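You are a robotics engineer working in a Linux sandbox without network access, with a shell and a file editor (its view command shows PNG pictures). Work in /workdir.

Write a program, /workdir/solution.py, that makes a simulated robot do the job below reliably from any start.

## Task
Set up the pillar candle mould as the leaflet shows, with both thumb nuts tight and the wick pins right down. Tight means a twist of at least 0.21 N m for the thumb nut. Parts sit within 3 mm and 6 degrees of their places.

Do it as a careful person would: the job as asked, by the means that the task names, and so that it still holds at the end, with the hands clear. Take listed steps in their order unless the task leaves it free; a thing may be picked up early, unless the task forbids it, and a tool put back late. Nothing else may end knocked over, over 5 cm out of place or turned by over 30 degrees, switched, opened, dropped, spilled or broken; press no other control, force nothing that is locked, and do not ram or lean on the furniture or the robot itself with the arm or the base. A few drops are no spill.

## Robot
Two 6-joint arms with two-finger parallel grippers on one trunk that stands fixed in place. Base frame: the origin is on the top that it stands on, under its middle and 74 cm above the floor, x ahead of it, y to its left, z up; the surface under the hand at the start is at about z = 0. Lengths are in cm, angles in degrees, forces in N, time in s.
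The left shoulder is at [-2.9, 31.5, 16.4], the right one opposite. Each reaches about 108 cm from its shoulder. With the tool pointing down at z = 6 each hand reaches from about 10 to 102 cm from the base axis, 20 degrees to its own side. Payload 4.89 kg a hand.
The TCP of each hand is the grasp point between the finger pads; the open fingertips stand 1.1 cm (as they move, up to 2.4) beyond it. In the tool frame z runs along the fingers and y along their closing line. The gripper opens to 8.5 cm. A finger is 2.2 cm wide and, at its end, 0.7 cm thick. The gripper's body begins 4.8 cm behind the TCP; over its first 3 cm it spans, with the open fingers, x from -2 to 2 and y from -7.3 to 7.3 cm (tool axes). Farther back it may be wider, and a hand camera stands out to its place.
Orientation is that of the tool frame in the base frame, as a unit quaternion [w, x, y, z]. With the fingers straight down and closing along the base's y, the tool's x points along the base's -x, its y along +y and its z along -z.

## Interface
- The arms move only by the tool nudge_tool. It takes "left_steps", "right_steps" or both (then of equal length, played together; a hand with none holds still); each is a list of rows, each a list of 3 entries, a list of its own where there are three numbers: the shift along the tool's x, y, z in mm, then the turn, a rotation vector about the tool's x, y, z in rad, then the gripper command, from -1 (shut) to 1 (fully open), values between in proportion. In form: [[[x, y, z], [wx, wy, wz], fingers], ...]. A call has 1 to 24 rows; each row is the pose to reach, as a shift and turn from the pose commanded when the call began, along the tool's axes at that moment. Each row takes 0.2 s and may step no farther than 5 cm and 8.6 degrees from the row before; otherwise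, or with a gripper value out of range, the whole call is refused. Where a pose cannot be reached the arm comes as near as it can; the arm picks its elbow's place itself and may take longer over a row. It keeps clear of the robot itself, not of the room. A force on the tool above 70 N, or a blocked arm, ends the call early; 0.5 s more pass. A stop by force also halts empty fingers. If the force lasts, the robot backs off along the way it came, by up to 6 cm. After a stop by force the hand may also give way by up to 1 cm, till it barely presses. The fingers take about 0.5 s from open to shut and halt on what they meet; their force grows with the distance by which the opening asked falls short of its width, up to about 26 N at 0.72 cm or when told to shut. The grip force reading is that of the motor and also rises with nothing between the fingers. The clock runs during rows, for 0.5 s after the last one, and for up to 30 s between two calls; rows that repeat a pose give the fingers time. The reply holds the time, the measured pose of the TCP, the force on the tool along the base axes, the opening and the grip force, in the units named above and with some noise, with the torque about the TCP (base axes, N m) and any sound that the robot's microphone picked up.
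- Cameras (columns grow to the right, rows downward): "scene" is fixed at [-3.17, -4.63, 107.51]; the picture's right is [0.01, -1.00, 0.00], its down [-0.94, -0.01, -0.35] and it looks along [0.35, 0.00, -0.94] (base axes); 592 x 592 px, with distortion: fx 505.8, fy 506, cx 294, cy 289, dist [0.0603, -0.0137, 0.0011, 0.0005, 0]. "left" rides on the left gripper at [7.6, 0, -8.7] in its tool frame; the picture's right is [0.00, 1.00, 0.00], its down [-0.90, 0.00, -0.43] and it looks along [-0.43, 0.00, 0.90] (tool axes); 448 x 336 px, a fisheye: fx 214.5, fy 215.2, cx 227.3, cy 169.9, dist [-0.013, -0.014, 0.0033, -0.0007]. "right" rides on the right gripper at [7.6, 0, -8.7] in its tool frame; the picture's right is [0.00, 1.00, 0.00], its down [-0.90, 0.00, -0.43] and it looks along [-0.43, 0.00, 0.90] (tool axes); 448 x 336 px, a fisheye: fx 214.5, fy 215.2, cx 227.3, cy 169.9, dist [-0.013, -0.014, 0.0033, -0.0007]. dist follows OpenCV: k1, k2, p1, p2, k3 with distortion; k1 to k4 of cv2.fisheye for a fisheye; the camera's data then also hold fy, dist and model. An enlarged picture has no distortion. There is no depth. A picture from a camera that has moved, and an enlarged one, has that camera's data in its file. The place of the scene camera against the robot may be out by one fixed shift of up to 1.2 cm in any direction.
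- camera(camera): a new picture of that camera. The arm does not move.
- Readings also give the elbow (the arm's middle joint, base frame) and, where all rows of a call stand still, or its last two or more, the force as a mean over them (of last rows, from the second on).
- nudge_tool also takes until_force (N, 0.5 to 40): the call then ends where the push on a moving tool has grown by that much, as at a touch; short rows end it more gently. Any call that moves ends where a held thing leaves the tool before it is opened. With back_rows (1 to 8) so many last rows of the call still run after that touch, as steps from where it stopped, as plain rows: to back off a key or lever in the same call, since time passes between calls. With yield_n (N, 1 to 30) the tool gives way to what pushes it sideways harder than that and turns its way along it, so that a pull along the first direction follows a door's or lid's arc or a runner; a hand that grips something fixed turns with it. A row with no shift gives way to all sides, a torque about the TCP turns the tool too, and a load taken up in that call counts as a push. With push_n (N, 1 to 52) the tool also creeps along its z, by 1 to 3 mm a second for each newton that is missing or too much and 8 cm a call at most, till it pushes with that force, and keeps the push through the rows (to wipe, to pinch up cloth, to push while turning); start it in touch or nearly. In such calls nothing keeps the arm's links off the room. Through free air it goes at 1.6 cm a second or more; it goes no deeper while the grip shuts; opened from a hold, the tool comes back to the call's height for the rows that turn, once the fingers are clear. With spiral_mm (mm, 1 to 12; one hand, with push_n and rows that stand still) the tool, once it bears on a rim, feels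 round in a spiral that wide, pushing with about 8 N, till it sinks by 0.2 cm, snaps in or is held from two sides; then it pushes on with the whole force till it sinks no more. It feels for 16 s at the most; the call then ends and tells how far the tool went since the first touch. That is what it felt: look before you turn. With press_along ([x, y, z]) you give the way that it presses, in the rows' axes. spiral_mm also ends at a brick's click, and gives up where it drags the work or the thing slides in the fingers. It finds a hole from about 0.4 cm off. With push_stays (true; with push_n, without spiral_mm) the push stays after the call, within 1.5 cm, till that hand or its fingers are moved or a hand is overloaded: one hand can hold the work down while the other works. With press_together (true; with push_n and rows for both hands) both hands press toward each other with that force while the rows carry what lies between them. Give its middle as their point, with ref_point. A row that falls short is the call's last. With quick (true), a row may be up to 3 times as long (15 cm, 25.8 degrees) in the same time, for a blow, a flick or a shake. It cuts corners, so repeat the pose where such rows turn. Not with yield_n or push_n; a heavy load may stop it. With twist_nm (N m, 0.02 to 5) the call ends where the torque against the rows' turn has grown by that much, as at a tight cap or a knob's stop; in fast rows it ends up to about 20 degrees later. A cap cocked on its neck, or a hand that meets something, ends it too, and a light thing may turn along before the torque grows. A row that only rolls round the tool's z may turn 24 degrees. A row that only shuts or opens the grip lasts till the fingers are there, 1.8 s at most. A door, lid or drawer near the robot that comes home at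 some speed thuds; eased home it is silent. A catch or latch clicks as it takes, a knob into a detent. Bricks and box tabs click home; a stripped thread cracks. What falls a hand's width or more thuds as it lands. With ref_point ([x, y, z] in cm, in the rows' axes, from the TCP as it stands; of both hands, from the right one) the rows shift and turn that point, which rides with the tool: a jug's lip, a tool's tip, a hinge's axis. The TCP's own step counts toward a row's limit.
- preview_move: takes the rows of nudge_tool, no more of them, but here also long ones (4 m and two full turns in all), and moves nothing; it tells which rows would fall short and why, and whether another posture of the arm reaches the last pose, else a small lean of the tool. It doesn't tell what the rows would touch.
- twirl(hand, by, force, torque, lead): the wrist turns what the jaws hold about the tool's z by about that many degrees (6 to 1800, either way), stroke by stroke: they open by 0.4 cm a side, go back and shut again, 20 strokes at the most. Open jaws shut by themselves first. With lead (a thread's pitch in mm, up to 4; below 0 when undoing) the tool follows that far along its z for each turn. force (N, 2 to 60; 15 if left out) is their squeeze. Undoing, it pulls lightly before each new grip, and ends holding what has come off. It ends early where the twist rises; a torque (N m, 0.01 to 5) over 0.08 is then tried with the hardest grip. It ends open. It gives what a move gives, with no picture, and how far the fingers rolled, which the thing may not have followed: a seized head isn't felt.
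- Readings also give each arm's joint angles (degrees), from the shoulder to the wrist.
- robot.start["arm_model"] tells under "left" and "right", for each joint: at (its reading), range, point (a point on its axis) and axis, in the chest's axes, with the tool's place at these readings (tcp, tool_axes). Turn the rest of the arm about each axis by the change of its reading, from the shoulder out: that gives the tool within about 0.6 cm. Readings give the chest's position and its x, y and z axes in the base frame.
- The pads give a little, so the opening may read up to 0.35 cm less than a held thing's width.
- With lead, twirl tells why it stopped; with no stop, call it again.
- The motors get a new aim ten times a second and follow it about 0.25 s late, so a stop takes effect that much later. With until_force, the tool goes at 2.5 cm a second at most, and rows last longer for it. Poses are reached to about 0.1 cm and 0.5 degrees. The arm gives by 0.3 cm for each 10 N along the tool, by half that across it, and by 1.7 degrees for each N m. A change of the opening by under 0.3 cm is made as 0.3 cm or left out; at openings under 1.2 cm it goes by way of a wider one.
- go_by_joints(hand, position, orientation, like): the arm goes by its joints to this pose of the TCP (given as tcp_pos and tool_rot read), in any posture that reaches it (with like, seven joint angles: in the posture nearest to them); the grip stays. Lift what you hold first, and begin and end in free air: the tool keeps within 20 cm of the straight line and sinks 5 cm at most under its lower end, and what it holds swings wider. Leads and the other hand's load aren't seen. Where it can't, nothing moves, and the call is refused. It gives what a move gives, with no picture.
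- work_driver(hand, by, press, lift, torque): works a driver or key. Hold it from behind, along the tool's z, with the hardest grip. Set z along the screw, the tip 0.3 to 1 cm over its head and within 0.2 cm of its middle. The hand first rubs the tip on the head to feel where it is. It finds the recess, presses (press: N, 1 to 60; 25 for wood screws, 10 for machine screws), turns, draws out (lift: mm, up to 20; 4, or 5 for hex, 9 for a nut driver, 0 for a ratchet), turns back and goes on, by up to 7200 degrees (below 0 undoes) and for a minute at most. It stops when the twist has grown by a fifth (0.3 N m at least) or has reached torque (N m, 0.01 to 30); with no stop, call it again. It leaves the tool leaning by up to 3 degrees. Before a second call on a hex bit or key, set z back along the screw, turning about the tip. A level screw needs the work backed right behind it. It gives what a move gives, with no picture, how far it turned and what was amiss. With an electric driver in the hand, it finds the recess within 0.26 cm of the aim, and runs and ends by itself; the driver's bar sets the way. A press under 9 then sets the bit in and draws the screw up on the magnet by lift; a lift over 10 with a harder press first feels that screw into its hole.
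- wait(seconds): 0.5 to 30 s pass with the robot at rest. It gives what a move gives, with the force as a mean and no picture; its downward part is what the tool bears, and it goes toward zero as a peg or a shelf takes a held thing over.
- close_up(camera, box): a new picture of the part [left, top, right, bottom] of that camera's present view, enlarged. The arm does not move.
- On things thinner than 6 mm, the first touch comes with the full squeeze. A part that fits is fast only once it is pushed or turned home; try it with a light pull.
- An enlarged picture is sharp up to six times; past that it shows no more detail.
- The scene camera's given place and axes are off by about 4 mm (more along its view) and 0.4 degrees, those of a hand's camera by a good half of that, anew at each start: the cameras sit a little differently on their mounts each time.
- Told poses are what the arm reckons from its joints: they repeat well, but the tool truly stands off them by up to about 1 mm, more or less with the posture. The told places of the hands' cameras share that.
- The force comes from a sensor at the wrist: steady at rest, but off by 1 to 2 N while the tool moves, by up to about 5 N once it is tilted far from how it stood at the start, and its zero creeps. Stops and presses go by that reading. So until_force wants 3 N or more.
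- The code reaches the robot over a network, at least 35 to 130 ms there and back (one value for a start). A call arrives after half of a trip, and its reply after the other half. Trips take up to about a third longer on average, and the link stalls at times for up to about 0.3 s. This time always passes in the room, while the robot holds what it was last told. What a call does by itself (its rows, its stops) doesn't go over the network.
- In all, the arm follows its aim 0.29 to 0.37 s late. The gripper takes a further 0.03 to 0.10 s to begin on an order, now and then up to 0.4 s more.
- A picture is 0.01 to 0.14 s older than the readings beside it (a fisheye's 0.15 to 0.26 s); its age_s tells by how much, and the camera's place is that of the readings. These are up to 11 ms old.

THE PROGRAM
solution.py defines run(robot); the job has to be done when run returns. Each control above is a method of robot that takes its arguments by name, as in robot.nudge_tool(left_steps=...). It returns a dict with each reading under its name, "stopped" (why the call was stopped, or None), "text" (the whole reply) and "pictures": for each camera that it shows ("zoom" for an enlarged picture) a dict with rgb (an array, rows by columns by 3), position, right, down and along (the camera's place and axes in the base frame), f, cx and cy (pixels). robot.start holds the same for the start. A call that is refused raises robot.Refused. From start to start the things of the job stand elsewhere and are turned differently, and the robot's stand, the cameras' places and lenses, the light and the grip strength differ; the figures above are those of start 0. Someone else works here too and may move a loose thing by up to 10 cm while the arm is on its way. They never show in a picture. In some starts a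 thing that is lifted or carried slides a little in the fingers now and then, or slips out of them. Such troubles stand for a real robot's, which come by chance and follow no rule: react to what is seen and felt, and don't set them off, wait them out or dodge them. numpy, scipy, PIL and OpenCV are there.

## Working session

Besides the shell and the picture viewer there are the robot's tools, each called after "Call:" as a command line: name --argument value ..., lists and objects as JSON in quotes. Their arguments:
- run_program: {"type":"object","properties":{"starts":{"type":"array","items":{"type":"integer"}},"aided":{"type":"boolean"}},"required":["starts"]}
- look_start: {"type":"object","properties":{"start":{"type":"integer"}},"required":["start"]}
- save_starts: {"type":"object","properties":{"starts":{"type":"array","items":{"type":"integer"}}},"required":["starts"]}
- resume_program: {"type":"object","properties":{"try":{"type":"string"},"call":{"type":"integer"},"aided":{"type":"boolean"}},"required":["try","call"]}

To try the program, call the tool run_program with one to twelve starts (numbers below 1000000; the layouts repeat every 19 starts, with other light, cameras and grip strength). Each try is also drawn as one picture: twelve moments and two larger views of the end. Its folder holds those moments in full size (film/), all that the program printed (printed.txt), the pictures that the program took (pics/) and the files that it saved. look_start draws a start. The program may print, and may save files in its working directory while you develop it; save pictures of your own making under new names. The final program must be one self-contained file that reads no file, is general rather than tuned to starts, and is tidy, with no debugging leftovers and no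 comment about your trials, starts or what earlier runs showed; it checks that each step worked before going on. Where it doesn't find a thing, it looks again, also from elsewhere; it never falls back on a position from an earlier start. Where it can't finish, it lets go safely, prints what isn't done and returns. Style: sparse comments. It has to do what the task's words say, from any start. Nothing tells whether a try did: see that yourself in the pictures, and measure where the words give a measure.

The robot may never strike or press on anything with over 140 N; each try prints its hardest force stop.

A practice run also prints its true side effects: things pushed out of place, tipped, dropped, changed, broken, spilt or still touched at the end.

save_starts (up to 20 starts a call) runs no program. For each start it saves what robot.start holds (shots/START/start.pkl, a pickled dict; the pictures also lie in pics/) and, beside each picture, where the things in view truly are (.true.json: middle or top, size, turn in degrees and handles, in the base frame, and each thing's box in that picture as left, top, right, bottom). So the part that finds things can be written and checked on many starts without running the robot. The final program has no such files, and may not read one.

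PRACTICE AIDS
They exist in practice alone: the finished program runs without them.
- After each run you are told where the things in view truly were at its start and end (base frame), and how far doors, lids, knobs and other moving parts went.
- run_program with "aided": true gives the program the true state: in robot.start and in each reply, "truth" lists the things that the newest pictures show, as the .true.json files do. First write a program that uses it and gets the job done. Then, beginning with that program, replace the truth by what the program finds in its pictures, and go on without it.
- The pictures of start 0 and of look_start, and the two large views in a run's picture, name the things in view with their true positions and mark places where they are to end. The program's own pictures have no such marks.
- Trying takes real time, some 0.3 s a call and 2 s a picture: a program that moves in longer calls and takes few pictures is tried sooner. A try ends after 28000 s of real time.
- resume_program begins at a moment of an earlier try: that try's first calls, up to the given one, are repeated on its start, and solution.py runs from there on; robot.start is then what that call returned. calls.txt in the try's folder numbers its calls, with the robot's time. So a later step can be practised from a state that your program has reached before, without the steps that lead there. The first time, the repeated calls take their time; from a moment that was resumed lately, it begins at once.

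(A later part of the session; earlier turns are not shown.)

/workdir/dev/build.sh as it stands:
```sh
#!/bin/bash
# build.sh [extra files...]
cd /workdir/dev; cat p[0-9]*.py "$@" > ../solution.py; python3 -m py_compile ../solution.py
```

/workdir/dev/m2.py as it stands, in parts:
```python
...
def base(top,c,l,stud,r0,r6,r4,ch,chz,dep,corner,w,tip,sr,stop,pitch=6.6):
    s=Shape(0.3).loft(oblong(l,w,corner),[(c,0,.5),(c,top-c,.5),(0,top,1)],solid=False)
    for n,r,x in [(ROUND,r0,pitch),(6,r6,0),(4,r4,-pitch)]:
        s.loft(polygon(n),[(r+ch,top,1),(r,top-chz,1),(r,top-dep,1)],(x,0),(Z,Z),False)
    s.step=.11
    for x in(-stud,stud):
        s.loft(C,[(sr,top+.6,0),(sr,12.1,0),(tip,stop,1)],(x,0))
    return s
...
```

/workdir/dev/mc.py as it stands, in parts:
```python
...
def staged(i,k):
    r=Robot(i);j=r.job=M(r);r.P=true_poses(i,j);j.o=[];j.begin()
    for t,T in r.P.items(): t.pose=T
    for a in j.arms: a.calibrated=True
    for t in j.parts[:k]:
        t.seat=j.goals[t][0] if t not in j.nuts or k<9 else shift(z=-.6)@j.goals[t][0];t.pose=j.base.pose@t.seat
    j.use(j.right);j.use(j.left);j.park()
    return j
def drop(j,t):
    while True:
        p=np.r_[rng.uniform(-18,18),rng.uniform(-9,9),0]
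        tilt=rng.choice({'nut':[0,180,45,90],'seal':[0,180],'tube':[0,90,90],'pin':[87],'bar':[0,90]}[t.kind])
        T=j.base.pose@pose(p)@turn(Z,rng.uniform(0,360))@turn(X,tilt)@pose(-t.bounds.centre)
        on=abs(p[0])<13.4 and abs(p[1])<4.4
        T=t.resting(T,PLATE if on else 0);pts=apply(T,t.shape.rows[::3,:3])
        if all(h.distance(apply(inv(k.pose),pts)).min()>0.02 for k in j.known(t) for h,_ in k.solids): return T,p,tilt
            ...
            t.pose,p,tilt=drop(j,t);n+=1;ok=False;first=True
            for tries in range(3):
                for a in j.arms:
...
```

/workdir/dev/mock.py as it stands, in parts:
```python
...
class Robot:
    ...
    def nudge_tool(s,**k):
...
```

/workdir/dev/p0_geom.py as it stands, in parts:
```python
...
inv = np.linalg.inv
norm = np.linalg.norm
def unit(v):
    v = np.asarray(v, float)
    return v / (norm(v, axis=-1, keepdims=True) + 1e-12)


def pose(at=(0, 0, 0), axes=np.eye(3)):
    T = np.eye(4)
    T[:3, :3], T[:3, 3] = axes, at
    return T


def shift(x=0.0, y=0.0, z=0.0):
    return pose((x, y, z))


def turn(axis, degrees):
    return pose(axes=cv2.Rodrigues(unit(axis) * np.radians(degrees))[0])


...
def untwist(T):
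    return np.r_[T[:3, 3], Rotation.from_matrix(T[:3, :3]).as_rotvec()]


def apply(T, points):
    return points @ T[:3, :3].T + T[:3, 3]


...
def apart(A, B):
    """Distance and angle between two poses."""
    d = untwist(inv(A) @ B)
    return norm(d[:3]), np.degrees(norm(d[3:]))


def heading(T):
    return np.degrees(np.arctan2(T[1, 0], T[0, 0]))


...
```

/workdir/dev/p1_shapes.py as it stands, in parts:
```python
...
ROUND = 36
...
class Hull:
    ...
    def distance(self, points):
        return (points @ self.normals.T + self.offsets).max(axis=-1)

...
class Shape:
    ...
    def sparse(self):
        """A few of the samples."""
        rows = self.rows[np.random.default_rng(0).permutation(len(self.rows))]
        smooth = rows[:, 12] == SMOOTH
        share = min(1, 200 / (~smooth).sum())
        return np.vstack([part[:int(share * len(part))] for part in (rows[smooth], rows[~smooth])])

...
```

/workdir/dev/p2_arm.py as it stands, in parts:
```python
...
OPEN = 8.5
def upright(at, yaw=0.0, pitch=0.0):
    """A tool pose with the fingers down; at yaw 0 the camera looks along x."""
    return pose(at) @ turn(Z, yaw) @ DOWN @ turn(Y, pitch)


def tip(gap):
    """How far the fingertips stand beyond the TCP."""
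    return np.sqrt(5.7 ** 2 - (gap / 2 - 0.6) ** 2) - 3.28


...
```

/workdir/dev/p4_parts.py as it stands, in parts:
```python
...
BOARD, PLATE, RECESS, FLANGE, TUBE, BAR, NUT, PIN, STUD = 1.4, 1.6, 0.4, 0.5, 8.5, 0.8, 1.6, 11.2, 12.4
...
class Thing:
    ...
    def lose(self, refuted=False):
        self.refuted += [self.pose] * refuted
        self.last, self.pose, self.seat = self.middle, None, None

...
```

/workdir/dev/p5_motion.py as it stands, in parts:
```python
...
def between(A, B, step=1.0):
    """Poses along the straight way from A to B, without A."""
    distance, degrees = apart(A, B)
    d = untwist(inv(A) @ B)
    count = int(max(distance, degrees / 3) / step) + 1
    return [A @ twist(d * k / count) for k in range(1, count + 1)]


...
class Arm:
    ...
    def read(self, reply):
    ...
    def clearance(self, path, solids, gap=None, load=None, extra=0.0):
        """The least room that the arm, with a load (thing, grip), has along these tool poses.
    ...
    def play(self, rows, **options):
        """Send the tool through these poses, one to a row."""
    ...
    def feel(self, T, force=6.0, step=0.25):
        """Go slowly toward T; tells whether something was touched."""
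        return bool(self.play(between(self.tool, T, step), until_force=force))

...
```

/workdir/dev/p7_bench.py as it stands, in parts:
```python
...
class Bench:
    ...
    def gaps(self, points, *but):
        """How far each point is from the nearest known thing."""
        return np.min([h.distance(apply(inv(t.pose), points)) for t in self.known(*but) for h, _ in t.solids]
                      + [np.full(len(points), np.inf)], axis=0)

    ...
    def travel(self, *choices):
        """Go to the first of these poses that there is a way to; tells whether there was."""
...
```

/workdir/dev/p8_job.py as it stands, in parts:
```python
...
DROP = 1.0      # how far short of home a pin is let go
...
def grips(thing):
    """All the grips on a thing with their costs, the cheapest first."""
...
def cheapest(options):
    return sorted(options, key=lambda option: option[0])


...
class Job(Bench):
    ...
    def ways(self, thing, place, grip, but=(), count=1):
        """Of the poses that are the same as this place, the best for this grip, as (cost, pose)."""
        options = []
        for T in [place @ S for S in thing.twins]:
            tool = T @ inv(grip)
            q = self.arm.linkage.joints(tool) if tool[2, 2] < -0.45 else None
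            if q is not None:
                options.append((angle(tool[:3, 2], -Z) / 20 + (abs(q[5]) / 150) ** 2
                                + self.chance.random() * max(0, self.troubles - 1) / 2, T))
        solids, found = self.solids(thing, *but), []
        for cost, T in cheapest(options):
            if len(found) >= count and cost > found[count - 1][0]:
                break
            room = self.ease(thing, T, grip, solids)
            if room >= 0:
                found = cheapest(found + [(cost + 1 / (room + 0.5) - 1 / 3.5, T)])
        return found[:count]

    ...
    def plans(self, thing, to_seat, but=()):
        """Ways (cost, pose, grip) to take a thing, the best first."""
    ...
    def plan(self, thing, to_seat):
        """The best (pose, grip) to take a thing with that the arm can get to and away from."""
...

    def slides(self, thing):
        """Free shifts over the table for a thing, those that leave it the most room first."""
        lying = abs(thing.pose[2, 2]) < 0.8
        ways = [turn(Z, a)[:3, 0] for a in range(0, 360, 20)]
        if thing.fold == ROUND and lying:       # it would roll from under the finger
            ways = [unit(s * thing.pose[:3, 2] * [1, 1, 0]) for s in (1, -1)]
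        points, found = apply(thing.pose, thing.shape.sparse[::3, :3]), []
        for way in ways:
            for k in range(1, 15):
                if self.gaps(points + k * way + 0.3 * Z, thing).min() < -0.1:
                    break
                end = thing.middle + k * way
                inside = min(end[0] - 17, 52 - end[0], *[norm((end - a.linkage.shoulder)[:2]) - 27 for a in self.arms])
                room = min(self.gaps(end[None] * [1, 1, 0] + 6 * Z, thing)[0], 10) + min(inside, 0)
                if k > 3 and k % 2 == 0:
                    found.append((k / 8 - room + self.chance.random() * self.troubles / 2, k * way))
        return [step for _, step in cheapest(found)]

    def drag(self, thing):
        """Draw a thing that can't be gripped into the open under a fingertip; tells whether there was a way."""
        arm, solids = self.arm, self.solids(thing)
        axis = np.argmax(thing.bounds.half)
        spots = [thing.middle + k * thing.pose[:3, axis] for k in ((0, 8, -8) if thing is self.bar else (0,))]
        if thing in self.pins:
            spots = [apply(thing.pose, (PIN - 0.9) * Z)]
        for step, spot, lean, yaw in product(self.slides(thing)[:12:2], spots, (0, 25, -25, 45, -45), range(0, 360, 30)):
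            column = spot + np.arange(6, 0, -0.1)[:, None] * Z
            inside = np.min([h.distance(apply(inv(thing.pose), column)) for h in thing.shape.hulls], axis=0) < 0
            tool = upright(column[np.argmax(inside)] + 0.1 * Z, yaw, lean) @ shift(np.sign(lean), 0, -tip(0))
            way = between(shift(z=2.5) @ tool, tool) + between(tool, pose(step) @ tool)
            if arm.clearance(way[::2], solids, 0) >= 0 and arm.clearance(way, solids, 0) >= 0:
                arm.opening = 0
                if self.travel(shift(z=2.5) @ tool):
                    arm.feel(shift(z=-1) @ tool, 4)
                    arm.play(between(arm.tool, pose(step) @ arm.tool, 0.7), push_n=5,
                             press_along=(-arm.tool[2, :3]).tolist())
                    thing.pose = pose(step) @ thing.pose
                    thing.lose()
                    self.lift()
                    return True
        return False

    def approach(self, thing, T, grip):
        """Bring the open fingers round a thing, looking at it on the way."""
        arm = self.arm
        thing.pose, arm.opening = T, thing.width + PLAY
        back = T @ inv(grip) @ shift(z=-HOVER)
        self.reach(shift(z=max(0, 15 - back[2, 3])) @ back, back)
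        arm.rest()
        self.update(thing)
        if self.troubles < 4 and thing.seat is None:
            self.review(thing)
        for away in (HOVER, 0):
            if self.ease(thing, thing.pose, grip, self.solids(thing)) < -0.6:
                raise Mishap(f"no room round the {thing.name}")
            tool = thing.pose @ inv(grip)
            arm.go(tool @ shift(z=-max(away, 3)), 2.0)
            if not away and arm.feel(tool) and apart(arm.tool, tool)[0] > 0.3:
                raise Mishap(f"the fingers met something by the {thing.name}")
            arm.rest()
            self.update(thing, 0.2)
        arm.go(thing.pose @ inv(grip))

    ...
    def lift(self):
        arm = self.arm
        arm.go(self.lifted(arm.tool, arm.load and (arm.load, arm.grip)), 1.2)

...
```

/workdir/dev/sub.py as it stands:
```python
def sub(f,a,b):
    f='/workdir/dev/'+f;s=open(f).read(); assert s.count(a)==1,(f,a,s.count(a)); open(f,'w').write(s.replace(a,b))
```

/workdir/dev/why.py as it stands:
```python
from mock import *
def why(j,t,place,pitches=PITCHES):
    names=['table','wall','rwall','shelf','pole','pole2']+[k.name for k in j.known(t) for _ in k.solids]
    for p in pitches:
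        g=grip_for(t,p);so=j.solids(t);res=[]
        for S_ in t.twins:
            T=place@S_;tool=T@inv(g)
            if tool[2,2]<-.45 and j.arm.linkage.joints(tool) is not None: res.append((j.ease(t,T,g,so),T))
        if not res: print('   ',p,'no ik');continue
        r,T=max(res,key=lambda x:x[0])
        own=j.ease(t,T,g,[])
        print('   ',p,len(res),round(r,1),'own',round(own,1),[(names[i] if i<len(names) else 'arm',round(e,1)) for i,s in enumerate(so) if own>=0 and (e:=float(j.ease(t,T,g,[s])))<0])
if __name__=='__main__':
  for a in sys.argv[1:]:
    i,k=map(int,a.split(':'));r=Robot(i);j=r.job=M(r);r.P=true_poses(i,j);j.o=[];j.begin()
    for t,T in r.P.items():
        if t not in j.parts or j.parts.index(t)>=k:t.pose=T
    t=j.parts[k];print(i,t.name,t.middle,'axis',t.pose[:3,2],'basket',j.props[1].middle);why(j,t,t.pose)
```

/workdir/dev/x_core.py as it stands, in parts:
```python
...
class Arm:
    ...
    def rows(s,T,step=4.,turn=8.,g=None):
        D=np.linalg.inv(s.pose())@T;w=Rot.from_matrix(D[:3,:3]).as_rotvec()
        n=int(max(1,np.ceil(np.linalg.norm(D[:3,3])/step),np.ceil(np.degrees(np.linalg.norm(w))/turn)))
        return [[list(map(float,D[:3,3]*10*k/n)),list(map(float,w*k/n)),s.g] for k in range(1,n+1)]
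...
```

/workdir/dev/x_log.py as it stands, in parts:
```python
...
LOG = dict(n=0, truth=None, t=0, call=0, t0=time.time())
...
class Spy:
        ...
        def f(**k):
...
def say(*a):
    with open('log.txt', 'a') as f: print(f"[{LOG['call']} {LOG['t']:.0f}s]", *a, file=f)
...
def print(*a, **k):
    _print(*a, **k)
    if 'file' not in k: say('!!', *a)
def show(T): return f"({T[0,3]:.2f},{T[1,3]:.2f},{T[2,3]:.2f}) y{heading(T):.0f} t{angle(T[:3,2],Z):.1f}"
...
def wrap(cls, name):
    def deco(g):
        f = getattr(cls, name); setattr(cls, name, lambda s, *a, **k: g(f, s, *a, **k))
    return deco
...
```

```bash
cd /workdir/dev; python3 - <<'E'
s=open('p8_job.py').read()
a=s.index('    def slides(self');b=s.index('    def approach(self')
new='''    def slides(self, thing):
        """Free shifts over the table for a thing, the most useful first."""
        rolls = thing.fold == ROUND and abs(thing.pose[2, 2]) < 0.8
        along = unit(thing.pose[:3, 2] * [1, 1, 0]) if rolls else X
        points, found = apply(thing.pose, thing.shape.sparse[::3, :3]), []
        for bearing in range(0, 360, 180 if rolls and thing in self.tubes else 20):
            way, options = apply(turn(Z, bearing), along), []
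            for k in range(1, 17):
                if self.gaps(points + k * way + 0.3 * Z, thing).min() < -0.1:
                    break
                end = thing.middle + k * way
                inside = min(end[0] - 17, 52 - end[0], *[norm((end - a.linkage.shoulder)[:2]) - 27 for a in self.arms])
                room = min(self.gaps(end[None] * [1, 1, 0] + 6 * Z, thing)[0], 10) + min(inside, 0)
                options += [(k / 8 - room + self.chance.random() * self.troubles / 2, k * way)] * (k > 2)
            for cost, step in cheapest(options)[:4:3]:
                free = any(self.ways(thing, pose(step) @ thing.pose, grip) for _, grip in grips(thing)[::3])
                found.append((cost - 5 * free + 7 * (rolls and bearing % 180 > 0), step))
        return [step for _, step in cheapest(found)]

    def drag(self, thing):
        """Draw a thing that can't be gripped into the open under a fingertip; tells whether there was a way."""
        arm, solids = self.arm, self.solids(thing)
        spots = {"bar": [(x, 0, BAR / 2) for x in (0, 8, -8)], "pin": [(0, 0, PIN - 0.9)]}
        touches = []
        for spot in apply(thing.pose, np.array(spots.get(thing.kind, [thing.bounds.centre]))):
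            column = spot + np.arange(6, 0, -0.1)[:, None] * Z
            inside = np.min([h.distance(apply(inv(thing.pose), column)) for h in thing.shape.hulls], axis=0) < 0
            for pitch, yaw in product((0, 20, -20, 35, -35, 50, -50), heading(self.base.pose) + np.arange(0, 360, 30)):
                tool = upright(column[np.argmax(inside)] + 0.1 * Z, yaw, pitch) @ shift(np.sign(pitch), 0, -tip(0))
                if arm.clearance([shift(z=2.5) @ tool, tool], solids, 0) >= 0:
                    touches.append(tool)
        for step, tool in product(self.slides(thing)[:12] if touches else [], touches):
            if arm.clearance(between(tool, pose(step) @ tool), solids, 0) >= 0:
                arm.opening = 0
                if self.travel(shift(z=2.5) @ tool):
                    arm.feel(shift(z=-1) @ tool, 4)
                    arm.play(between(arm.tool, pose(step) @ arm.tool, 0.7), push_n=5,
                             press_along=(-arm.tool[2, :3]).tolist())
                    thing.pose = pose(step) @ thing.pose
                    thing.lose()
                    self.lift()
                    return True
        return False

'''
open('p8_job.py','w').write(s[:a]+new+s[b:])
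E
cat > x_drop.py <<'E'


# ---- dev only: forced drops
DROPS = dict(seal=0.35, tube=0.35, bar=0.7, nut=0.8, pin=0.8)
RNG = None
@wrap(Job, 'take')
def _(f, s, thing, T, grip):
    global RNG
    if RNG is None: RNG = np.random.default_rng(int(np.asarray(s.robot.start['pictures']['scene']['rgb'])[::7, ::7].sum()))
    LOG['fuse'] = None
    if not getattr(thing, 'fell', 0) and RNG.random() < DROPS[thing.kind]:
        LOG['fuse'] = int(RNG.integers(8, 48))
    return f(s, thing, T, grip)
@wrap(Arm, 'play')
def _(f, s, rows, **o):
    if s.load and LOG.get('fuse') is not None and not o and apart(s.tool, rows[-1])[0] > 0.05:
        if LOG['fuse'] < len(rows):
            k = min(LOG['fuse'], len(rows) - 1); LOG['fuse'] = None; thing = s.load; thing.fell = 1
            if k > 5: f(s, rows[:k - 5]); rows = rows[k - 5:]; k = 5
            wide = float(2 * min(OPEN, s.gap + 1.0) / OPEN - 1)
            steps = [untwist(inv(s.tool) @ T) for T in rows[:k + 2]]
            steps = [[(d[:3] * 10).tolist(), d[3:].tolist(), -1 if i < k else wide] for i, d in enumerate(steps)]
            steps += [[*steps[-1][:2], wide]] * 2
            s.read(s.robot.nudge_tool(**{s.side + '_steps': steps}))
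            say('!! FORCED DROP', thing.name, show(s.tool @ s.grip))
            return f(s, [s.tool] * 2)
        LOG['fuse'] -= len(rows)
    return f(s, rows, **o)
@wrap(Job, 'steps')
def _(f, s):
    return [st for st in f(s) if 'tighten' not in st[0] and 'running' not in st[0]]
@wrap(Job, 'drag')
def _(f, s, thing):
    r = f(s, thing); say('!! DRAG', s.arm.side, thing.name, r, thing.last); return r
E
./build.sh x_log.py x_drop.py; (timeout 400 python3 -u mc.py 7 12 0 6 9 > /tmp/o1 & timeout 400 python3 -u mc.py 9 12 0 6 9 > /tmp/o2; wait); cat /tmp/o1; echo; cat /tmp/o2
```

```text
thumb nut 4/14/36 cpu 70 L0(-11.6,-1.9)t45d0 L9(-15.3,8.3)t180d0 L9(-11.3,3.1)t180d0 L9(-2.5,3.3)t0d0

wick pin 10/18/36 cpu 349 L0(16.6,4.0)t87d2 L0(-8.1,-8.9)t87d2 L6(12.5,-6.8)t87d2 L6(18.0,-4.3)t87d2 L6(-13.4,-5.0)t87d2 L6(3.6,-4.3)t87d2 L6(-7.6,-7.2)t87d2 L9(-16.0,-2.1)t87d2 L9(16.1,2.7)t87d2 L9(-12.3,-4.0)t87d0
```

```bash
cd /workdir/dev; cat > mc3.py <<'E'
from mc import *
from why import why
k=int(sys.argv[1]);N=int(sys.argv[2])
for i in map(int,sys.argv[3:]):
    j=staged(i,k);t=j.parts[k];print('L',i,'base',j.base.middle,heading(j.base.pose))
    for _ in range(N):
        t.pose,p,tilt=drop(j,t);ok=False
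        for a in j.arms:
            j.arm=a
            if j.plan(t,True): ok=True;break
        if not ok:
            print('at',apply(inv(j.base.pose),t.middle),'axis',inv(j.base.pose)[:3,:3]@t.pose[:3,2],'world',t.middle,t.pose[:3,2])
            for a in j.arms:
                j.arm=a;t0=time.time();sl=j.slides(t);keep=t.pose;o=[]
                for s in sl[:5]:
                    t.pose=pose(s)@keep;o.append((s[:2],len(list(islice(j.plans(t,False),3))),bool(j.plan(t,True))))
                t.pose=keep;print('  ',a.side,len(sl),f'{time.time()-t0:.0f}s',*o,flush=True)
E
timeout 200 python3 -u mc3.py 9 9 0 | sed 's/array//g' | cut -c1-260
```

```text
L 0 base [33.   -1.2   6.14] -39.00000000032104
at [-17.01   4.56   0.48] axis [-0.24  0.97  0.05] world [22.65 13.05  0.48] [0.43 0.9  0.05]
   left 9 11s (([ -6.83, -14.47]), 0, False) (([ -5.55, -11.76]), 0, False) (([-5.98, -0.49]), 2, True) (([-7.97, -0.66]), 2, True) (([-5.45, -2.51]), 2, True)
   right 9 11s (([ -6.83, -14.47]), 0, False) (([ -5.55, -11.76]), 0, False) (([-5.98, -0.49]), 0, False) (([-7.97, -0.66]), 0, False) (([-5.45, -2.51]), 0, False)
at [16.62  4.05  0.48] axis [-0.26  0.97  0.05] world [48.46 -8.51  0.48] [0.41 0.91 0.05]
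   left 9 12s (([1.23, 2.74]), 0, False) (([0.36, 4.99]), 0, False) (([0.29, 3.99]), 0, False) (([-0.82,  2.89]), 0, False) (([-1.76,  2.43]), 0, False)
   right 9 12s (([1.23, 2.74]), 0, False) (([0.36, 4.99]), 0, False) (([0.29, 3.99]), 0, False) (([-0.82,  2.89]), 0, False) (([-1.76,  2.43]), 0, False)
at [-16.57   0.51   0.48] axis [0.25 0.97 0.05] world [20.44  9.63  0.48] [0.8  0.59 0.05]
   left 23 14s (([-4.03, -2.96]), 0, False) (([-2.42, -1.78]), 0, False) (([4.83, 3.56]), 0, False) (([5.64, 4.15]), 0, False) (([-2.89,  2.76]), 3, True)
   right 23 17s (([-4.03, -2.96]), 0, False) (([-2.42, -1.78]), 0, False) (([4.83, 3.56]), 0, False) (([5.64, 4.15]), 0, False) (([-2.89,  2.76]), 2, True)
at [10.34 -5.55  0.48] axis [-0.95 -0.32  0.05] world [ 37.54 -12.02   0.48] [-0.94  0.34  0.05]
   left 6 13s (([-15.02,   5.51]), 2, True) (([-12.2 ,   4.48]), 2, True) (([ 2.82, -1.03]), 0, False) (([-3.  ,  0.01]), 0, False) (([-2.82, -1.02]), 2, True)
   right 6 12s (([-15.02,   5.51]), 2, True) (([-12.2 ,   4.48]), 2, True) (([ 2.82, -1.03]), 0, False) (([-3.  ,  0.01]), 2, True) (([-2.82, -1.02]), 3, True)
at [-8.13 -8.87  0.48] axis [-0.79  0.61  0.05] world [21.09 -2.98  0.48] [-0.23  0.97  0.05]
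   left 22 17s (([ 0.93, -3.89]), 0, False) (([ 1.4 , -5.84]), 2, True) (([-3.63, -3.44]), 2, True) (([-1.79, -3.58]), 2, True) (([-4.59, -1.99]), 2, True)
   right 22 16s (([ 0.93, -3.89]), 0, False) (([ 1.4 , -5.84]), 2, True) (([-3.63, -3.44]), 2, True) (([-1.79, -3.58]), 2, True) (([-4.59, -1.99]), 2, True)
at [7.92 6.04 0.48] axis [0.98 0.2  0.05] world [42.95 -1.49  0.48] [ 0.89 -0.46  0.05]
   left 14 12s (([ 4.43, -2.31]), 0, False) (([-0.43,  9.99]), 1, True) (([2.41, 7.63]), 1, True) (([-0.35,  7.99]), 1, True) (([1.81, 5.72]), 1, True)
   right 14 15s (([ 4.43, -2.31]), 0, False) (([-0.43,  9.99]), 2, True) (([2.41, 7.63]), 1, True) (([-0.35,  7.99]), 2, True) (([1.81, 5.72]), 1, True)
```

```bash
cd /workdir/dev; python3 - <<'E'
from sub import sub
sub('p8_job.py','''                options += [(k / 8 - room + self.chance.random() * self.troubles / 2, k * way)] * (k > 2)
            for cost, step in cheapest(options)[:4:3]:
                free = any(self.ways(thing, pose(step) @ thing.pose, grip) for _, grip in grips(thing)[::3])
                found.append((cost - 5 * free + 7 * (rolls and bearing % 180 > 0), step))
        return [step for _, step in cheapest(found)]
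''','''                cost = k / 8 - room + 6 * (rolls and bearing % 180 > 0) + self.chance.random() * self.troubles / 2
                options += [(cost, k * way)] * (k > 2)
            found += cheapest(options)[::3]
        steps = [step for _, step in cheapest(found)]
        best = (s for s in steps[:40] if any(self.ways(thing, pose(s) @ thing.pose, grip) for _, grip in grips(thing)))
        return [*islice(best, 4), *steps[:8]]
''')
sub('p8_job.py','product(self.slides(thing)[:12] if touches else [], touches)','product(self.slides(thing) if touches else [], touches)')
sub('p8_job.py','''        options = []
        for T in [place @ S for S in thing.twins]:
''','''        options = []
        if thing.fold >= 12 and abs(place[2, 2]) < 0.99:    # so that one of them has the fingers level
            place = place @ turn(Z, np.degrees(np.arctan2(place[2, 1], place[2, 0])))
        for T in [place @ S for S in thing.twins]:
''')
E
sed -i 's/for tries in range(3):/for tries in range(4):/' mc.py
./build.sh x_log.py x_drop.py; (timeout 500 python3 -u mc.py 7 12 0 6 9 > /tmp/o1 & timeout 500 python3 -u mc.py 9 12 0 6 9 > /tmp/o2; wait); cat /tmp/o1; echo; cat /tmp/o2
```

```text
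thumb nut 4/14/36 cpu 52 L0(-11.6,-1.9)t45d0 L9(-15.3,8.3)t180d0 L9(-11.3,3.1)t180d0 L9(-2.5,3.3)t0d0

wick pin 4/18/36 cpu 416 L6(-13.4,-5.0)t87d3 L6(3.6,-4.3)t87d1 L9(-16.0,-2.1)t87d3 L9(-12.3,-4.0)t87d0
```

Call:
run_program --starts '[60,62,65,66,69,70,71,72]' --aided true

```text
start 60: the program ran to its end; ended at 1293 s after 1296 calls; force stops 0; side effects: none; picture: runs/016_start60/film.png
truly, at the start (base frame, cm): mould base middle [25.0, -1.1, 6.2], turned -166.0 degrees; round seal middle [15.1, 24.5, 2.1], turned 80.0 degrees; round mould tube middle [22.1, 38.9, 5.7], turned -108.0 degrees; wick pin middle [26.5, -32.3, 7.2], turned -87.0 degrees; hexagonal seal middle [29.4, 31.2, 2.3], turned 162.0 degrees; hexagonal mould tube middle [31.6, 41.0, 5.7], turned -80.0 degrees; wick pin middle [32.5, -32.0, 7.2], turned -87.0 degrees; square seal middle [40.8, 23.3, 2.3], turned 85.0 degrees; square mould tube middle [38.0, 30.9, 5.7], turned 28.0 degrees; wick pin middle [38.5, -31.7, 7.2], turned -87.0 degrees; clamp bar middle [29.8, -16.6, 3.0], turned 3.0 degrees; thumb nut middle [23.2, -25.0, 2.2], turned 93.0 degrees; thumb nut middle [33.2, -24.5, 2.2], turned 93.0 degrees; mould leaflet middle [57.3, 2.7, 13.3], turned -87.0 degrees; napkin middle [30.8, -51.8, 1.6], its own corners [[28.5, -56.1, 0.1], [23.0, -50.7, 0.4], [26.9, -40.3, 2.9], [40.5, -58.1, 0.1]], 34% lying open; clamp board middle [30.2, -24.6, 2.5], turned -87.0 degrees
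truly, at the end (base frame, cm): mould base middle [25.0, -1.1, 6.2], turned -166.0 degrees; round seal middle [31.4, 0.4, 2.1], turned -2.0 degrees; round mould tube middle [31.4, 0.4, 6.0], turned -112.0 degrees; wick pin middle [18.5, -2.7, 7.1], turned 16.0 degrees; hexagonal seal middle [25.0, -1.1, 2.1], turned 74.0 degrees; hexagonal mould tube middle [25.0, -1.1, 6.0], turned -166.0 degrees; wick pin middle [31.3, 0.5, 7.1], turned -44.0 degrees; square seal middle [18.6, -2.7, 2.1], turned -166.0 degrees; square mould tube middle [18.6, -2.7, 6.0], turned 14.0 degrees; wick pin middle [24.9, -1.1, 7.1], turned -39.0 degrees; clamp bar middle [24.9, -1.1, 10.6], turned 14.0 degrees; thumb nut middle [13.7, -3.9, 12.4], turned 179.0 degrees; thumb nut middle [36.2, 1.7, 12.4], turned 179.0 degrees; napkin middle [30.8, -51.8, 1.6], its own corners [[28.5, -56.1, 0.1], [23.0, -50.7, 0.4], [26.9, -40.3, 2.9], [40.5, -58.1, 0.1]], 34% lying open; purple t-shirt middle [59.4, 42.5, 3.9], its own corners (two of the hem, then the upper outer ends) [[51.4, 43.0, 0.6], [59.0, 44.8, 0.5], [61.1, 32.7, 0.5], [53.4, 49.8, 0.7]], the middle of its top edge [68.6, 37.3, 0.5], 17% lying open; laundry basket middle [58.6, 41.5, 4.5], turned -90.0 degrees
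placing the round seal: no room round the round seal
placing the round seal: no room round the round seal
placing the round seal: the round seal is not in the hand
placing the hexagonal seal: the hexagonal seal isn't where it was
placing the hexagonal seal: the square seal isn't where it was
placing the square tube: the square tube isn't where it was
placing the clamp bar: the clamp bar is not in the hand
setting the round tube's wick pin: the wick pin is not in the hand
The mould is set up.

start 62: the program ran to its end; ended at 1140 s after 1110 calls; force stops 0; side effects: none; picture: runs/016_start62/film.png
truly, at the start (base frame, cm): mould base middle [28.4, 0.1, 6.2], turned -85.0 degrees; round seal middle [16.0, 26.0, 2.0], turned -154.0 degrees; round mould tube middle [18.8, 40.3, 5.7], turned -141.0 degrees; wick pin middle [26.7, -35.0, 7.2], turned -90.0 degrees; hexagonal seal middle [38.2, 27.7, 2.3], turned -34.0 degrees; hexagonal mould tube middle [34.1, 36.1, 5.7], turned -11.0 degrees; wick pin middle [32.7, -35.0, 7.2], turned -90.0 degrees; square seal middle [39.5, 16.8, 1.8], turned -24.0 degrees; square mould tube middle [41.8, 49.8, 2.2], turned -142.0 degrees; wick pin middle [38.7, -35.0, 7.2], turned -90.0 degrees; clamp bar middle [30.8, -19.5, 3.0], turned 0.0 degrees; thumb nut middle [23.8, -27.5, 2.2], turned 90.0 degrees; thumb nut middle [33.8, -27.5, 2.2], turned 90.0 degrees; mould leaflet middle [56.9, -6.1, 13.3], turned -89.0 degrees; purple t-shirt middle [59.5, 42.5, 3.9], its own corners (two of the hem, then the upper outer ends) [[51.4, 43.0, 0.6], [59.0, 44.8, 0.5], [61.1, 32.7, 0.5], [53.4, 49.8, 0.7]], the middle of its top edge [68.6, 37.2, 0.5], 17% lying open; clamp board middle [30.8, -27.5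, 2.5], turned -90.0 degrees
truly, at the end (base frame, cm): mould base middle [28.4, 0.1, 6.2], turned -85.0 degrees; round seal middle [27.8, 6.7, 2.1], turned -141.0 degrees; round mould tube middle [27.8, 6.7, 6.0], turned -174.0 degrees; wick pin middle [27.7, 6.7, 7.1], turned 24.0 degrees; hexagonal seal middle [28.4, 0.1, 2.1], turned -24.0 degrees; hexagonal mould tube middle [28.4, 0.1, 6.0], turned -24.0 degrees; wick pin middle [28.3, 0.1, 7.1], turned -30.0 degrees; square seal middle [29.0, -6.5, 2.1], turned 95.0 degrees; square mould tube middle [29.0, -6.5, 6.0], turned 6.0 degrees; wick pin middle [28.9, -6.5, 7.1], turned -40.0 degrees; clamp bar middle [28.3, 0.1, 10.6], turned 95.0 degrees; thumb nut middle [27.3, 11.7, 12.4], turned 110.0 degrees; thumb nut middle [29.4, -11.4, 12.4], turned 170.0 degrees; napkin middle [30.8, -51.8, 1.6], its own corners [[28.4, -56.1, 0.1], [23.0, -50.8, 0.4], [26.8, -40.6, 2.8], [40.5, -58.1, 0.1]], 34% lying open; purple t-shirt middle [59.5, 42.5, 3.9], its own corners (two of the hem, then the upper outer ends) [[51.4, 43.0, 0.6], [59.0, 44.8, 0.5], [61.1, 32.7, 0.5], [53.4, 49.8, 0.7]], the middle of its top edge [68.6, 37.2, 0.5], 17% lying open; clamp board middle [30.8, -27.5, 2.5], turned -90.0 degrees
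placing the round seal: the round tube is not in the hand
placing the square tube: the square tube isn't where it was
placing the clamp bar: the clamp bar is not in the hand
placing the thumb nut: the thumb nut is not in the hand
The mould is set up.

start 65: the program ran to its end; ended at 1476 s after 1421 calls; force stops 0; side effects: none; picture: runs/016_start65/film.png
truly, at the start (base frame, cm): mould base middle [26.1, -7.4, 6.2], turned 165.0 degrees; round seal middle [27.3, 11.9, 2.3], turned -149.0 degrees; round mould tube middle [13.6, 26.6, 4.3], turned 29.0 degrees; wick pin middle [26.7, -44.9, 7.2], turned -90.0 degrees; hexagonal seal middle [24.5, 33.5, 1.9], turned 167.0 degrees; hexagonal mould tube middle [29.5, 23.5, 5.7], turned -24.0 degrees; wick pin middle [32.7, -44.9, 7.2], turned -90.0 degrees; square seal middle [38.1, 9.7, 2.3], turned -112.0 degrees; square mould tube middle [35.8, 31.9, 5.7], turned -33.0 degrees; wick pin middle [38.7, -44.9, 7.2], turned -90.0 degrees; clamp bar middle [30.8, -29.5, 3.0], turned 0.0 degrees; thumb nut middle [23.8, -37.5, 2.2], turned 90.0 degrees; thumb nut middle [33.8, -37.5, 2.2], turned 90.0 degrees; mould leaflet middle [57.5, -7.9, 13.3], turned -90.0 degrees; napkin middle [30.9, -61.8, 1.6], its own corners [[28.5, -66.1, 0.1], [23.0, -60.7, 0.4], [26.8, -50.6, 2.8], [40.5, -68.1, 0.1]], 34% lying open; tube board middle [30.8, 20.5, 0.7], turned -90.0 degrees
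truly, at the end (base frame, cm): mould base middle [26.2, -7.4, 6.2], turned 166.0 degrees; round seal middle [32.6, -9.0, 2.1], turned -172.0 degrees; round mould tube middle [32.7, -9.0, 6.0], turned -29.0 degrees; wick pin middle [15.8, -25.9, 0.5], turned -77.0 degrees; hexagonal seal middle [26.3, -7.4, 2.1], turned 106.0 degrees; hexagonal mould tube middle [26.3, -7.4, 6.0], turned -74.0 degrees; wick pin middle [26.3, -7.4, 7.1], turned -8.0 degrees; square seal middle [19.9, -5.8, 2.1], turned 166.0 degrees; square mould tube middle [19.9, -5.8, 6.0], turned -14.0 degrees; wick pin middle [32.6, -9.0, 7.1], turned -21.0 degrees; clamp bar middle [26.2, -7.4, 10.6], turned -14.0 degrees; thumb nut middle [37.5, -10.3, 12.4], turned 61.0 degrees; thumb nut middle [15.0, -4.5, 12.4], turned -179.0 degrees; clamp board middle [30.8, -37.5, 2.5], turned -90.0 degrees; purple t-shirt middle [59.5, 32.5, 3.9], its own corners (two of the hem, then the upper outer ends) [[51.4, 33.0, 0.6], [59.0, 34.8, 0.5], [61.1, 22.7, 0.5], [53.4, 39.8, 0.7]], the middle of its top edge [68.6, 27.3, 0.5], 17% lying open; laundry basket middle [58.6, 31.5, 4.5], turned -90.0 degrees
placing the hexagonal seal: the hexagonal seal is not in the hand
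placing the hexagonal seal: no free place for the hexagonal seal
placing the round tube: the round tube is not in the hand
setting the square tube's wick pin: the wick pin is not in the hand
Not done: setting the square tube's wick pin.

start 66: the program ran to its end; ended at 1252 s after 1273 calls; force stops 0; side effects: none; picture: runs/016_start66/film.png
truly, at the start (base frame, cm): mould base middle [24.6, 0.0, 6.2], turned -143.0 degrees; round seal middle [18.0, 32.1, 2.3], turned 109.0 degrees; round mould tube middle [19.0, 37.3, 5.7], turned 80.0 degrees; wick pin middle [26.7, -34.9, 7.2], turned -90.0 degrees; hexagonal seal middle [31.2, 27.5, 2.3], turned -138.0 degrees; hexagonal mould tube middle [30.8, 36.5, 5.7], turned -90.0 degrees; wick pin middle [32.7, -34.9, 7.2], turned -90.0 degrees; square seal middle [39.8, 20.9, 2.3], turned -13.0 degrees; square mould tube middle [37.6, 42.0, 5.7], turned -107.0 degrees; wick pin middle [38.7, -34.9, 7.2], turned -90.0 degrees; clamp bar middle [30.8, -19.5, 3.0], turned 0.0 degrees; thumb nut middle [21.3, -30.2, 2.2], turned -46.0 degrees; thumb nut middle [33.8, -27.5, 2.2], turned 90.0 degrees; mould leaflet middle [56.9, -3.7, 13.3], turned -92.0 degrees; napkin middle [30.8, -51.8, 1.6], its own corners [[28.5, -56.1, 0.1], [23.0, -50.7, 0.4], [26.8, -40.6, 2.8], [40.5, -58.1, 0.1]], 34% lying open; clamp board middle [30.8, -27.5, 2.5], turned -90.0 degrees
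truly, at the end (base frame, cm): mould base middle [24.5, 0.0, 6.2], turned -143.0 degrees; round seal middle [29.8, 4.0, 2.1], turned 86.0 degrees; round mould tube middle [29.9, 4.0, 6.0], turned 115.0 degrees; wick pin middle [24.5, 0.0, 7.1], turned 9.0 degrees; hexagonal seal middle [24.5, 0.0, 2.1], turned 156.0 degrees; hexagonal mould tube middle [24.6, 0.0, 6.0], turned -144.0 degrees; wick pin middle [29.8, 4.0, 7.1], turned -17.0 degrees; square seal middle [19.3, -4.0, 2.1], turned 37.0 degrees; square mould tube middle [19.2, -4.0, 6.0], turned 127.0 degrees; wick pin middle [19.2, -4.0, 7.1], turned -167.0 degrees; clamp bar middle [24.5, 0.0, 10.6], turned 37.0 degrees; thumb nut middle [15.3, -7.0, 12.4], turned -37.0 degrees; thumb nut middle [33.8, 7.0, 12.4], turned 52.0 degrees; napkin middle [30.8, -51.8, 1.6], its own corners [[28.5, -56.1, 0.1], [23.0, -50.7, 0.4], [26.8, -40.6, 2.8], [40.5, -58.1, 0.1]], 34% lying open; purple t-shirt middle [59.4, 42.5, 3.9], its own corners (two of the hem, then the upper outer ends) [[51.4, 43.0, 0.6], [59.0, 44.8, 0.5], [61.1, 32.7, 0.5], [53.4, 49.8, 0.7]], the middle of its top edge [68.6, 37.3, 0.5], 17% lying open; laundry basket middle [58.6, 41.5, 4.5], turned -90.0 degrees
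placing the thumb nut: the thumb nut is not in the hand
placing the thumb nut: the thumb nut isn't where it was
placing the thumb nut: the thumb nut is not in the hand
placing the thumb nut: no room round the thumb nut
placing the thumb nut: no room round the thumb nut
placing the thumb nut: no room round the thumb nut
placing the thumb nut: no room round the thumb nut
placing the thumb nut: no room round the thumb nut
setting the round tube's wick pin: the wick pin is not in the hand
setting the square tube's wick pin: the wick pin is not in the hand
The mould is set up.

start 69: the program ran to its end; ended at 944 s after 914 calls; force stops 2, the hardest at 70 N; side effects: none; picture: runs/016_start69/film.png
truly, at the start (base frame, cm): mould base middle [35.4, 1.5, 6.2], turned 154.0 degrees; round seal middle [17.4, 27.4, 0.9], turned -37.0 degrees; round mould tube middle [23.3, 39.4, 5.7], turned 173.0 degrees; wick pin middle [31.3, -32.8, 7.2], turned -87.0 degrees; hexagonal seal middle [38.3, 21.8, 2.3], turned 77.0 degrees; hexagonal mould tube middle [34.6, 35.6, 5.7], turned -123.0 degrees; wick pin middle [37.3, -32.5, 7.2], turned -87.0 degrees; square seal middle [46.1, 28.6, 2.3], turned 26.0 degrees; square mould tube middle [47.5, 49.1, 2.2], turned 113.0 degrees; wick pin middle [43.3, -32.1, 7.2], turned -87.0 degrees; clamp bar middle [34.5, -17.2, 3.0], turned 3.0 degrees; thumb nut middle [28.0, -25.6, 2.2], turned 93.0 degrees; thumb nut middle [37.9, -25.0, 2.2], turned 93.0 degrees; napkin middle [35.8, -51.8, 1.6], its own corners [[33.5, -56.1, 0.1], [28.0, -50.7, 0.4], [31.9, -40.3, 2.9], [45.5, -58.1, 0.1]], 34% lying open; clamp board middle [35.0, -25.2, 2.5], turned -87.0 degrees; mould leaflet middle [62.0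, 4.2, 13.3], turned -90.0 degrees
truly, at the end (base frame, cm): mould base middle [35.4, 1.5, 6.2], turned 154.0 degrees; round seal middle [41.4, -1.4, 2.1], turned -158.0 degrees; round mould tube middle [34.0, 50.0, 4.3], turned 166.0 degrees; wick pin middle [31.3, -32.9, 7.2], turned -87.0 degrees; hexagonal seal middle [35.4, 1.5, 2.1], turned 34.0 degrees; hexagonal mould tube middle [34.6, 35.6, 5.7], turned -123.0 degrees; wick pin middle [37.3, -32.5, 7.2], turned -87.0 degrees; square seal middle [30.2, -14.0, 2.3], turned 60.0 degrees; square mould tube middle [47.5, 49.1, 2.2], turned 113.0 degrees; wick pin middle [43.3, -32.1, 7.2], turned -87.0 degrees; clamp bar middle [34.6, -17.7, 3.0], turned 5.0 degrees; thumb nut middle [28.0, -25.6, 2.2], turned 93.0 degrees; thumb nut middle [37.9, -25.0, 2.2], turned 93.0 degrees; napkin middle [35.8, -51.8, 1.6], its own corners [[33.5, -56.1, 0.1], [28.0, -50.7, 0.4], [31.9, -40.3, 2.9], [45.5, -58.1, 0.1]], 34% lying open; purple t-shirt middle [64.4, 42.5, 3.9], its own corners (two of the hem, then the upper outer ends) [[56.4, 43.0, 0.6], [64.0, 44.8, 0.5], [66.1, 32.7, 0.5], [58.4, 49.8, 0.7]], the middle of its top edge [73.6, 37.3, 0.5], 17% lying open; clamp board middle [34.9, -25.2, 2.5], turned -87.0 degrees
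placing the round seal: no room round the round seal
placing the round seal: the round seal is not in the hand
placing the round seal: the round seal is not in the hand
placing the round seal: no room round the round seal
placing the round seal: the round seal is not in the hand
placing the square seal: the square seal is not in the hand
placing the square seal: the fingers met something by the square seal
placing the square seal: the hands can't get at the square seal
placing the square seal: no room round the square seal
placing the square seal: no free place for the clamp bar
placing the square seal: no free place for the clamp bar
placing the square seal: no free place for the clamp bar
placing the square seal: no room round the square seal
placing the square seal: no free place for the square seal
placing the square seal: no free place for the square seal
Not done: placing the square seal, placing the round tube, placing the hexagonal tube, placing the square tube, placing the clamp bar, placing the thumb nut, setting the round tube's wick pin, setting the hexagonal tube's wick pin, setting the square tube's wick pin.

start 70: the program ran to its end; ended at 984 s after 998 calls; force stops 0; side effects: none; picture: runs/016_start70/film.png
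truly, at the start (base frame, cm): mould base middle [33.7, -1.1, 6.2], turned 8.0 degrees; round seal middle [17.9, 15.9, 0.9], turned -18.0 degrees; round mould tube middle [20.4, 29.6, 5.7], turned 29.0 degrees; wick pin middle [30.4, -37.0, 7.2], turned -89.0 degrees; hexagonal seal middle [34.9, 16.9, 2.3], turned -87.0 degrees; hexagonal mould tube middle [38.8, 30.3, 5.7], turned -4.0 degrees; wick pin middle [36.4, -36.9, 7.2], turned -89.0 degrees; square seal middle [46.0, 29.1, 2.3], turned -67.0 degrees; square mould tube middle [45.5, 12.5, 5.7], turned -169.0 degrees; wick pin middle [42.4, -36.9, 7.2], turned -89.0 degrees; clamp bar middle [34.4, -21.5, 3.0], turned 1.0 degrees; thumb nut middle [25.0, -33.4, 2.2], turned 39.0 degrees; thumb nut middle [37.4, -29.5, 2.2], turned 91.0 degrees; napkin middle [35.9, -56.8, 1.6], its own corners [[33.5, -61.1, 0.1], [28.0, -55.7, 0.4], [31.9, -45.3, 2.9], [45.5, -63.1, 0.1]], 34% lying open; mould leaflet middle [61.3, -7.3, 13.3], turned -93.0 degrees; clamp board middle [34.4, -29.5, 2.5], turned -89.0 degrees
truly, at the end (base frame, cm): mould base middle [33.7, -1.1, 6.2], turned 8.0 degrees; round seal middle [27.2, -2.1, 2.1], turned -28.0 degrees; round mould tube middle [27.2, -2.1, 6.0], turned 51.0 degrees; wick pin middle [27.2, -2.0, 7.1], turned -28.0 degrees; hexagonal seal middle [33.8, -1.1, 2.1], turned -112.0 degrees; hexagonal mould tube middle [33.8, -1.1, 6.0], turned -52.0 degrees; wick pin middle [40.3, -0.2, 7.1], turned -40.0 degrees; square seal middle [40.3, -0.2, 2.1], turned 98.0 degrees; square mould tube middle [40.2, -0.2, 6.0], turned -172.0 degrees; wick pin middle [33.7, -1.1, 7.1], turned -36.0 degrees; clamp bar middle [33.7, -1.1, 10.6], turned 8.0 degrees; thumb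 nut middle [45.2, 0.5, 12.4], turned -7.0 degrees; thumb nut middle [22.2, -2.7, 12.4], turned 173.0 degrees; clamp board middle [34.4, -29.5, 2.5], turned -89.0 degrees; purple t-shirt middle [64.5, 37.5, 3.9], its own corners (two of the hem, then the upper outer ends) [[56.4, 38.0, 0.6], [64.0, 39.8, 0.5], [66.1, 27.7, 0.5], [58.4, 44.8, 0.7]], the middle of its top edge [73.6, 32.3, 0.5], 17% lying open; napkin middle [35.9, -56.8, 1.6], its own corners [[33.5, -61.1, 0.1], [28.0, -55.7, 0.4], [31.9, -45.3, 2.9], [45.5, -63.1, 0.1]], 34% lying open
placing the square seal: the square seal is not in the hand
placing the round tube: the round tube is not in the hand
placing the round tube: the round tube didn't go in
The mould is set up.

start 71: the program ran to its end; ended at 1635 s after 1736 calls; force stops 0; side effects: none; picture: runs/016_start71/film.png
truly, at the start (base frame, cm): mould base middle [31.0, -4.1, 6.2], turned -167.0 degrees; round seal middle [19.7, 20.4, 1.6], turned -101.0 degrees; round mould tube middle [16.6, 29.9, 2.5], turned -89.0 degrees; wick pin middle [30.4, -36.2, 7.2], turned -89.0 degrees; hexagonal seal middle [47.7, 28.3, 2.3], turned -88.0 degrees; hexagonal mould tube middle [32.4, 20.7, 5.7], turned 141.0 degrees; wick pin middle [36.4, -36.1, 7.2], turned -89.0 degrees; square seal middle [42.0, 21.3, 2.3], turned 102.0 degrees; square mould tube middle [35.3, 44.4, 2.2], turned 159.0 degrees; wick pin middle [42.4, -36.1, 7.2], turned -89.0 degrees; clamp bar middle [34.3, -20.7, 3.0], turned 1.0 degrees; thumb nut middle [27.4, -28.8, 2.2], turned 91.0 degrees; thumb nut middle [37.4, -28.7, 2.2], turned 91.0 degrees; mould leaflet middle [61.7, -4.0, 13.3], turned -88.0 degrees; clamp board middle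 [34.4, -28.7, 2.5], turned -89.0 degrees; napkin middle [35.9, -56.8, 1.6], its own corners [[33.5, -61.1, 0.1], [28.0, -55.7, 0.4], [31.9, -45.3, 2.9], [45.5, -63.1, 0.1]], 34% lying open
truly, at the end (base frame, cm): mould base middle [31.0, -4.1, 6.2], turned -167.0 degrees; round seal middle [37.5, -2.6, 2.1], turned 161.0 degrees; round mould tube middle [37.5, -2.6, 6.0], turned 112.0 degrees; wick pin middle [37.4, -2.7, 7.1], turned -64.0 degrees; hexagonal seal middle [31.0, -4.1, 2.1], turned 133.0 degrees; hexagonal mould tube middle [31.0, -4.2, 6.0], turned 133.0 degrees; wick pin middle [30.9, -4.2, 7.1], turned -28.0 degrees; square seal middle [24.6, -5.6, 2.1], turned 103.0 degrees; square mould tube middle [24.7, -5.6, 6.0], turned 103.0 degrees; wick pin middle [24.5, -5.6, 7.1], turned -31.0 degrees; clamp bar middle [30.9, -4.1, 10.6], turned 13.0 degrees; thumb nut middle [19.7, -6.7, 12.4], turned 148.0 degrees; thumb nut middle [42.3, -1.5, 12.4], turned 178.0 degrees; clamp board middle [34.4, -28.7, 2.5], turned -89.0 degrees; purple t-shirt middle [64.5, 37.5, 3.9], its own corners (two of the hem, then the upper outer ends) [[56.4, 38.0, 0.6], [64.0, 39.8, 0.5], [66.1, 27.7, 0.5], [58.4, 44.8, 0.7]], the middle of its top edge [73.6, 32.3, 0.5], 17% lying open; napkin middle [35.9, -56.8, 1.6], its own corners [[33.5, -61.1, 0.1], [28.0, -55.7, 0.4], [31.9, -45.3, 2.9], [45.5, -63.1, 0.1]], 34% lying open
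placing the round seal: no room round the round seal
placing the hexagonal seal: the hexagonal seal is not in the hand
placing the hexagonal seal: the hexagonal seal isn't seated
placing the square seal: the square seal isn't where it was
placing the round tube: the hands can't get at the round tube
placing the round tube: the round tube is not in the hand
placing the hexagonal tube: the hexagonal tube is not in the hand
placing the square tube: no room round the square tube
placing the square tube: the square tube is not in the hand
placing the square tube: the square tube is not in the hand
placing the square tube: the square tube is not in the hand
placing the clamp bar: the clamp bar has shifted in the fingers
placing the clamp bar: the clamp bar is not in the hand
setting the round tube's wick pin: the wick pin is not in the hand
setting the hexagonal tube's wick pin: the wick pin is not in the hand
The mould is set up.

start 72: the program ran to its end; ended at 1663 s after 1599 calls; force stops 1, the hardest at 70 N; side effects: none; picture: runs/016_start72/film.png
truly, at the start (base frame, cm): mould base middle [37.0, -4.0, 6.2], turned 116.0 degrees; round seal middle [25.8, 24.6, 2.3], turned -149.0 degrees; round mould tube middle [15.6, 30.2, 2.5], turned -71.0 degrees; wick pin middle [30.4, -39.6, 7.2], turned -90.0 degrees; hexagonal seal middle [37.6, 16.4, 2.3], turned 28.0 degrees; hexagonal mould tube middle [35.7, 30.7, 5.7], turned -89.0 degrees; wick pin middle [36.4, -39.6, 7.2], turned -90.0 degrees; square seal middle [45.8, 36.1, 2.3], turned -13.0 degrees; square mould tube middle [42.2, 28.6, 5.7], turned -1.0 degrees; wick pin middle [42.4, -39.6, 7.2], turned -90.0 degrees; clamp bar middle [34.6, -24.1, 3.0], turned 0.0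 degrees; thumb nut middle [27.5, -32.1, 2.2], turned 90.0 degrees; thumb nut middle [37.5, -32.2, 2.2], turned 90.0 degrees; napkin middle [35.9, -56.8, 1.6], its own corners [[33.5, -61.1, 0.1], [28.0, -55.7, 0.4], [31.9, -45.3, 2.9], [45.5, -63.1, 0.1]], 34% lying open; clamp board middle [34.5, -32.1, 2.5], turned -90.0 degrees; mould leaflet middle [62.8, -2.6, 13.3], turned -90.0 degrees
truly, at the end (base frame, cm): mould base middle [37.0, -4.0, 6.2], turned 116.0 degrees; round seal middle [39.9, -10.0, 2.1], turned -166.0 degrees; round mould tube middle [39.9, -9.9, 6.0], turned -125.0 degrees; wick pin middle [26.0, -9.8, 0.5], turned 33.0 degrees; hexagonal seal middle [37.0, -4.0, 2.1], turned -4.0 degrees; hexagonal mould tube middle [37.0, -4.0, 6.0], turned 175.0 degrees; wick pin middle [36.4, -39.6, 7.2], turned -90.0 degrees; square seal middle [34.2, 1.9, 2.1], turned -64.0 degrees; square mould tube middle [34.2, 1.9, 6.0], turned -64.0 degrees; wick pin middle [42.4, -39.6, 7.2], turned -90.0 degrees; clamp bar middle [37.0, -4.0, 10.6], turned 115.0 degrees; thumb nut middle [32.0, 6.4, 12.4], turned 11.0 degrees; thumb nut middle [42.0, -14.5, 12.4], turned 161.0 degrees; clamp board middle [34.5, -32.1, 2.5], turned -90.0 degrees; purple t-shirt middle [64.5, 37.5, 3.9], its own corners (two of the hem, then the upper outer ends) [[56.4, 38.0, 0.6], [64.0, 39.8, 0.5], [66.1, 27.7, 0.5], [58.4, 44.8, 0.7]], the middle of its top edge [73.6, 32.3, 0.5], 17% lying open; napkin middle [35.9, -56.8, 1.6], its own corners [[33.5, -61.1, 0.1], [28.0, -55.7, 0.4], [31.9, -45.3, 2.9], [45.5, -63.1, 0.1]], 34% lying open
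placing the hexagonal tube: the hexagonal tube is not in the hand
placing the clamp bar: the clamp bar is not in the hand
placing the thumb nut: the thumb nut is not in the hand
placing the thumb nut: no room round the thumb nut
placing the thumb nut: no room round the thumb nut
placing the thumb nut: no room round the thumb nut
placing the thumb nut: no room round the thumb nut
placing the thumb nut: no room round the thumb nut
placing the thumb nut: no free place for the thumb nut
placing the thumb nut: no room round the thumb nut
placing the thumb nut: the thumb nut isn't where it was
placing the thumb nut: the thumb nut is not in the hand
setting the round tube's wick pin: the wick pin is not in the hand
setting the round tube's wick pin: no room round the wick pin
setting the round tube's wick pin: no room round the wick pin
setting the round tube's wick pin: the wick pin didn't go in
Not done: setting the round tube's wick pin, setting the hexagonal tube's wick pin, setting the square tube's wick pin.
```

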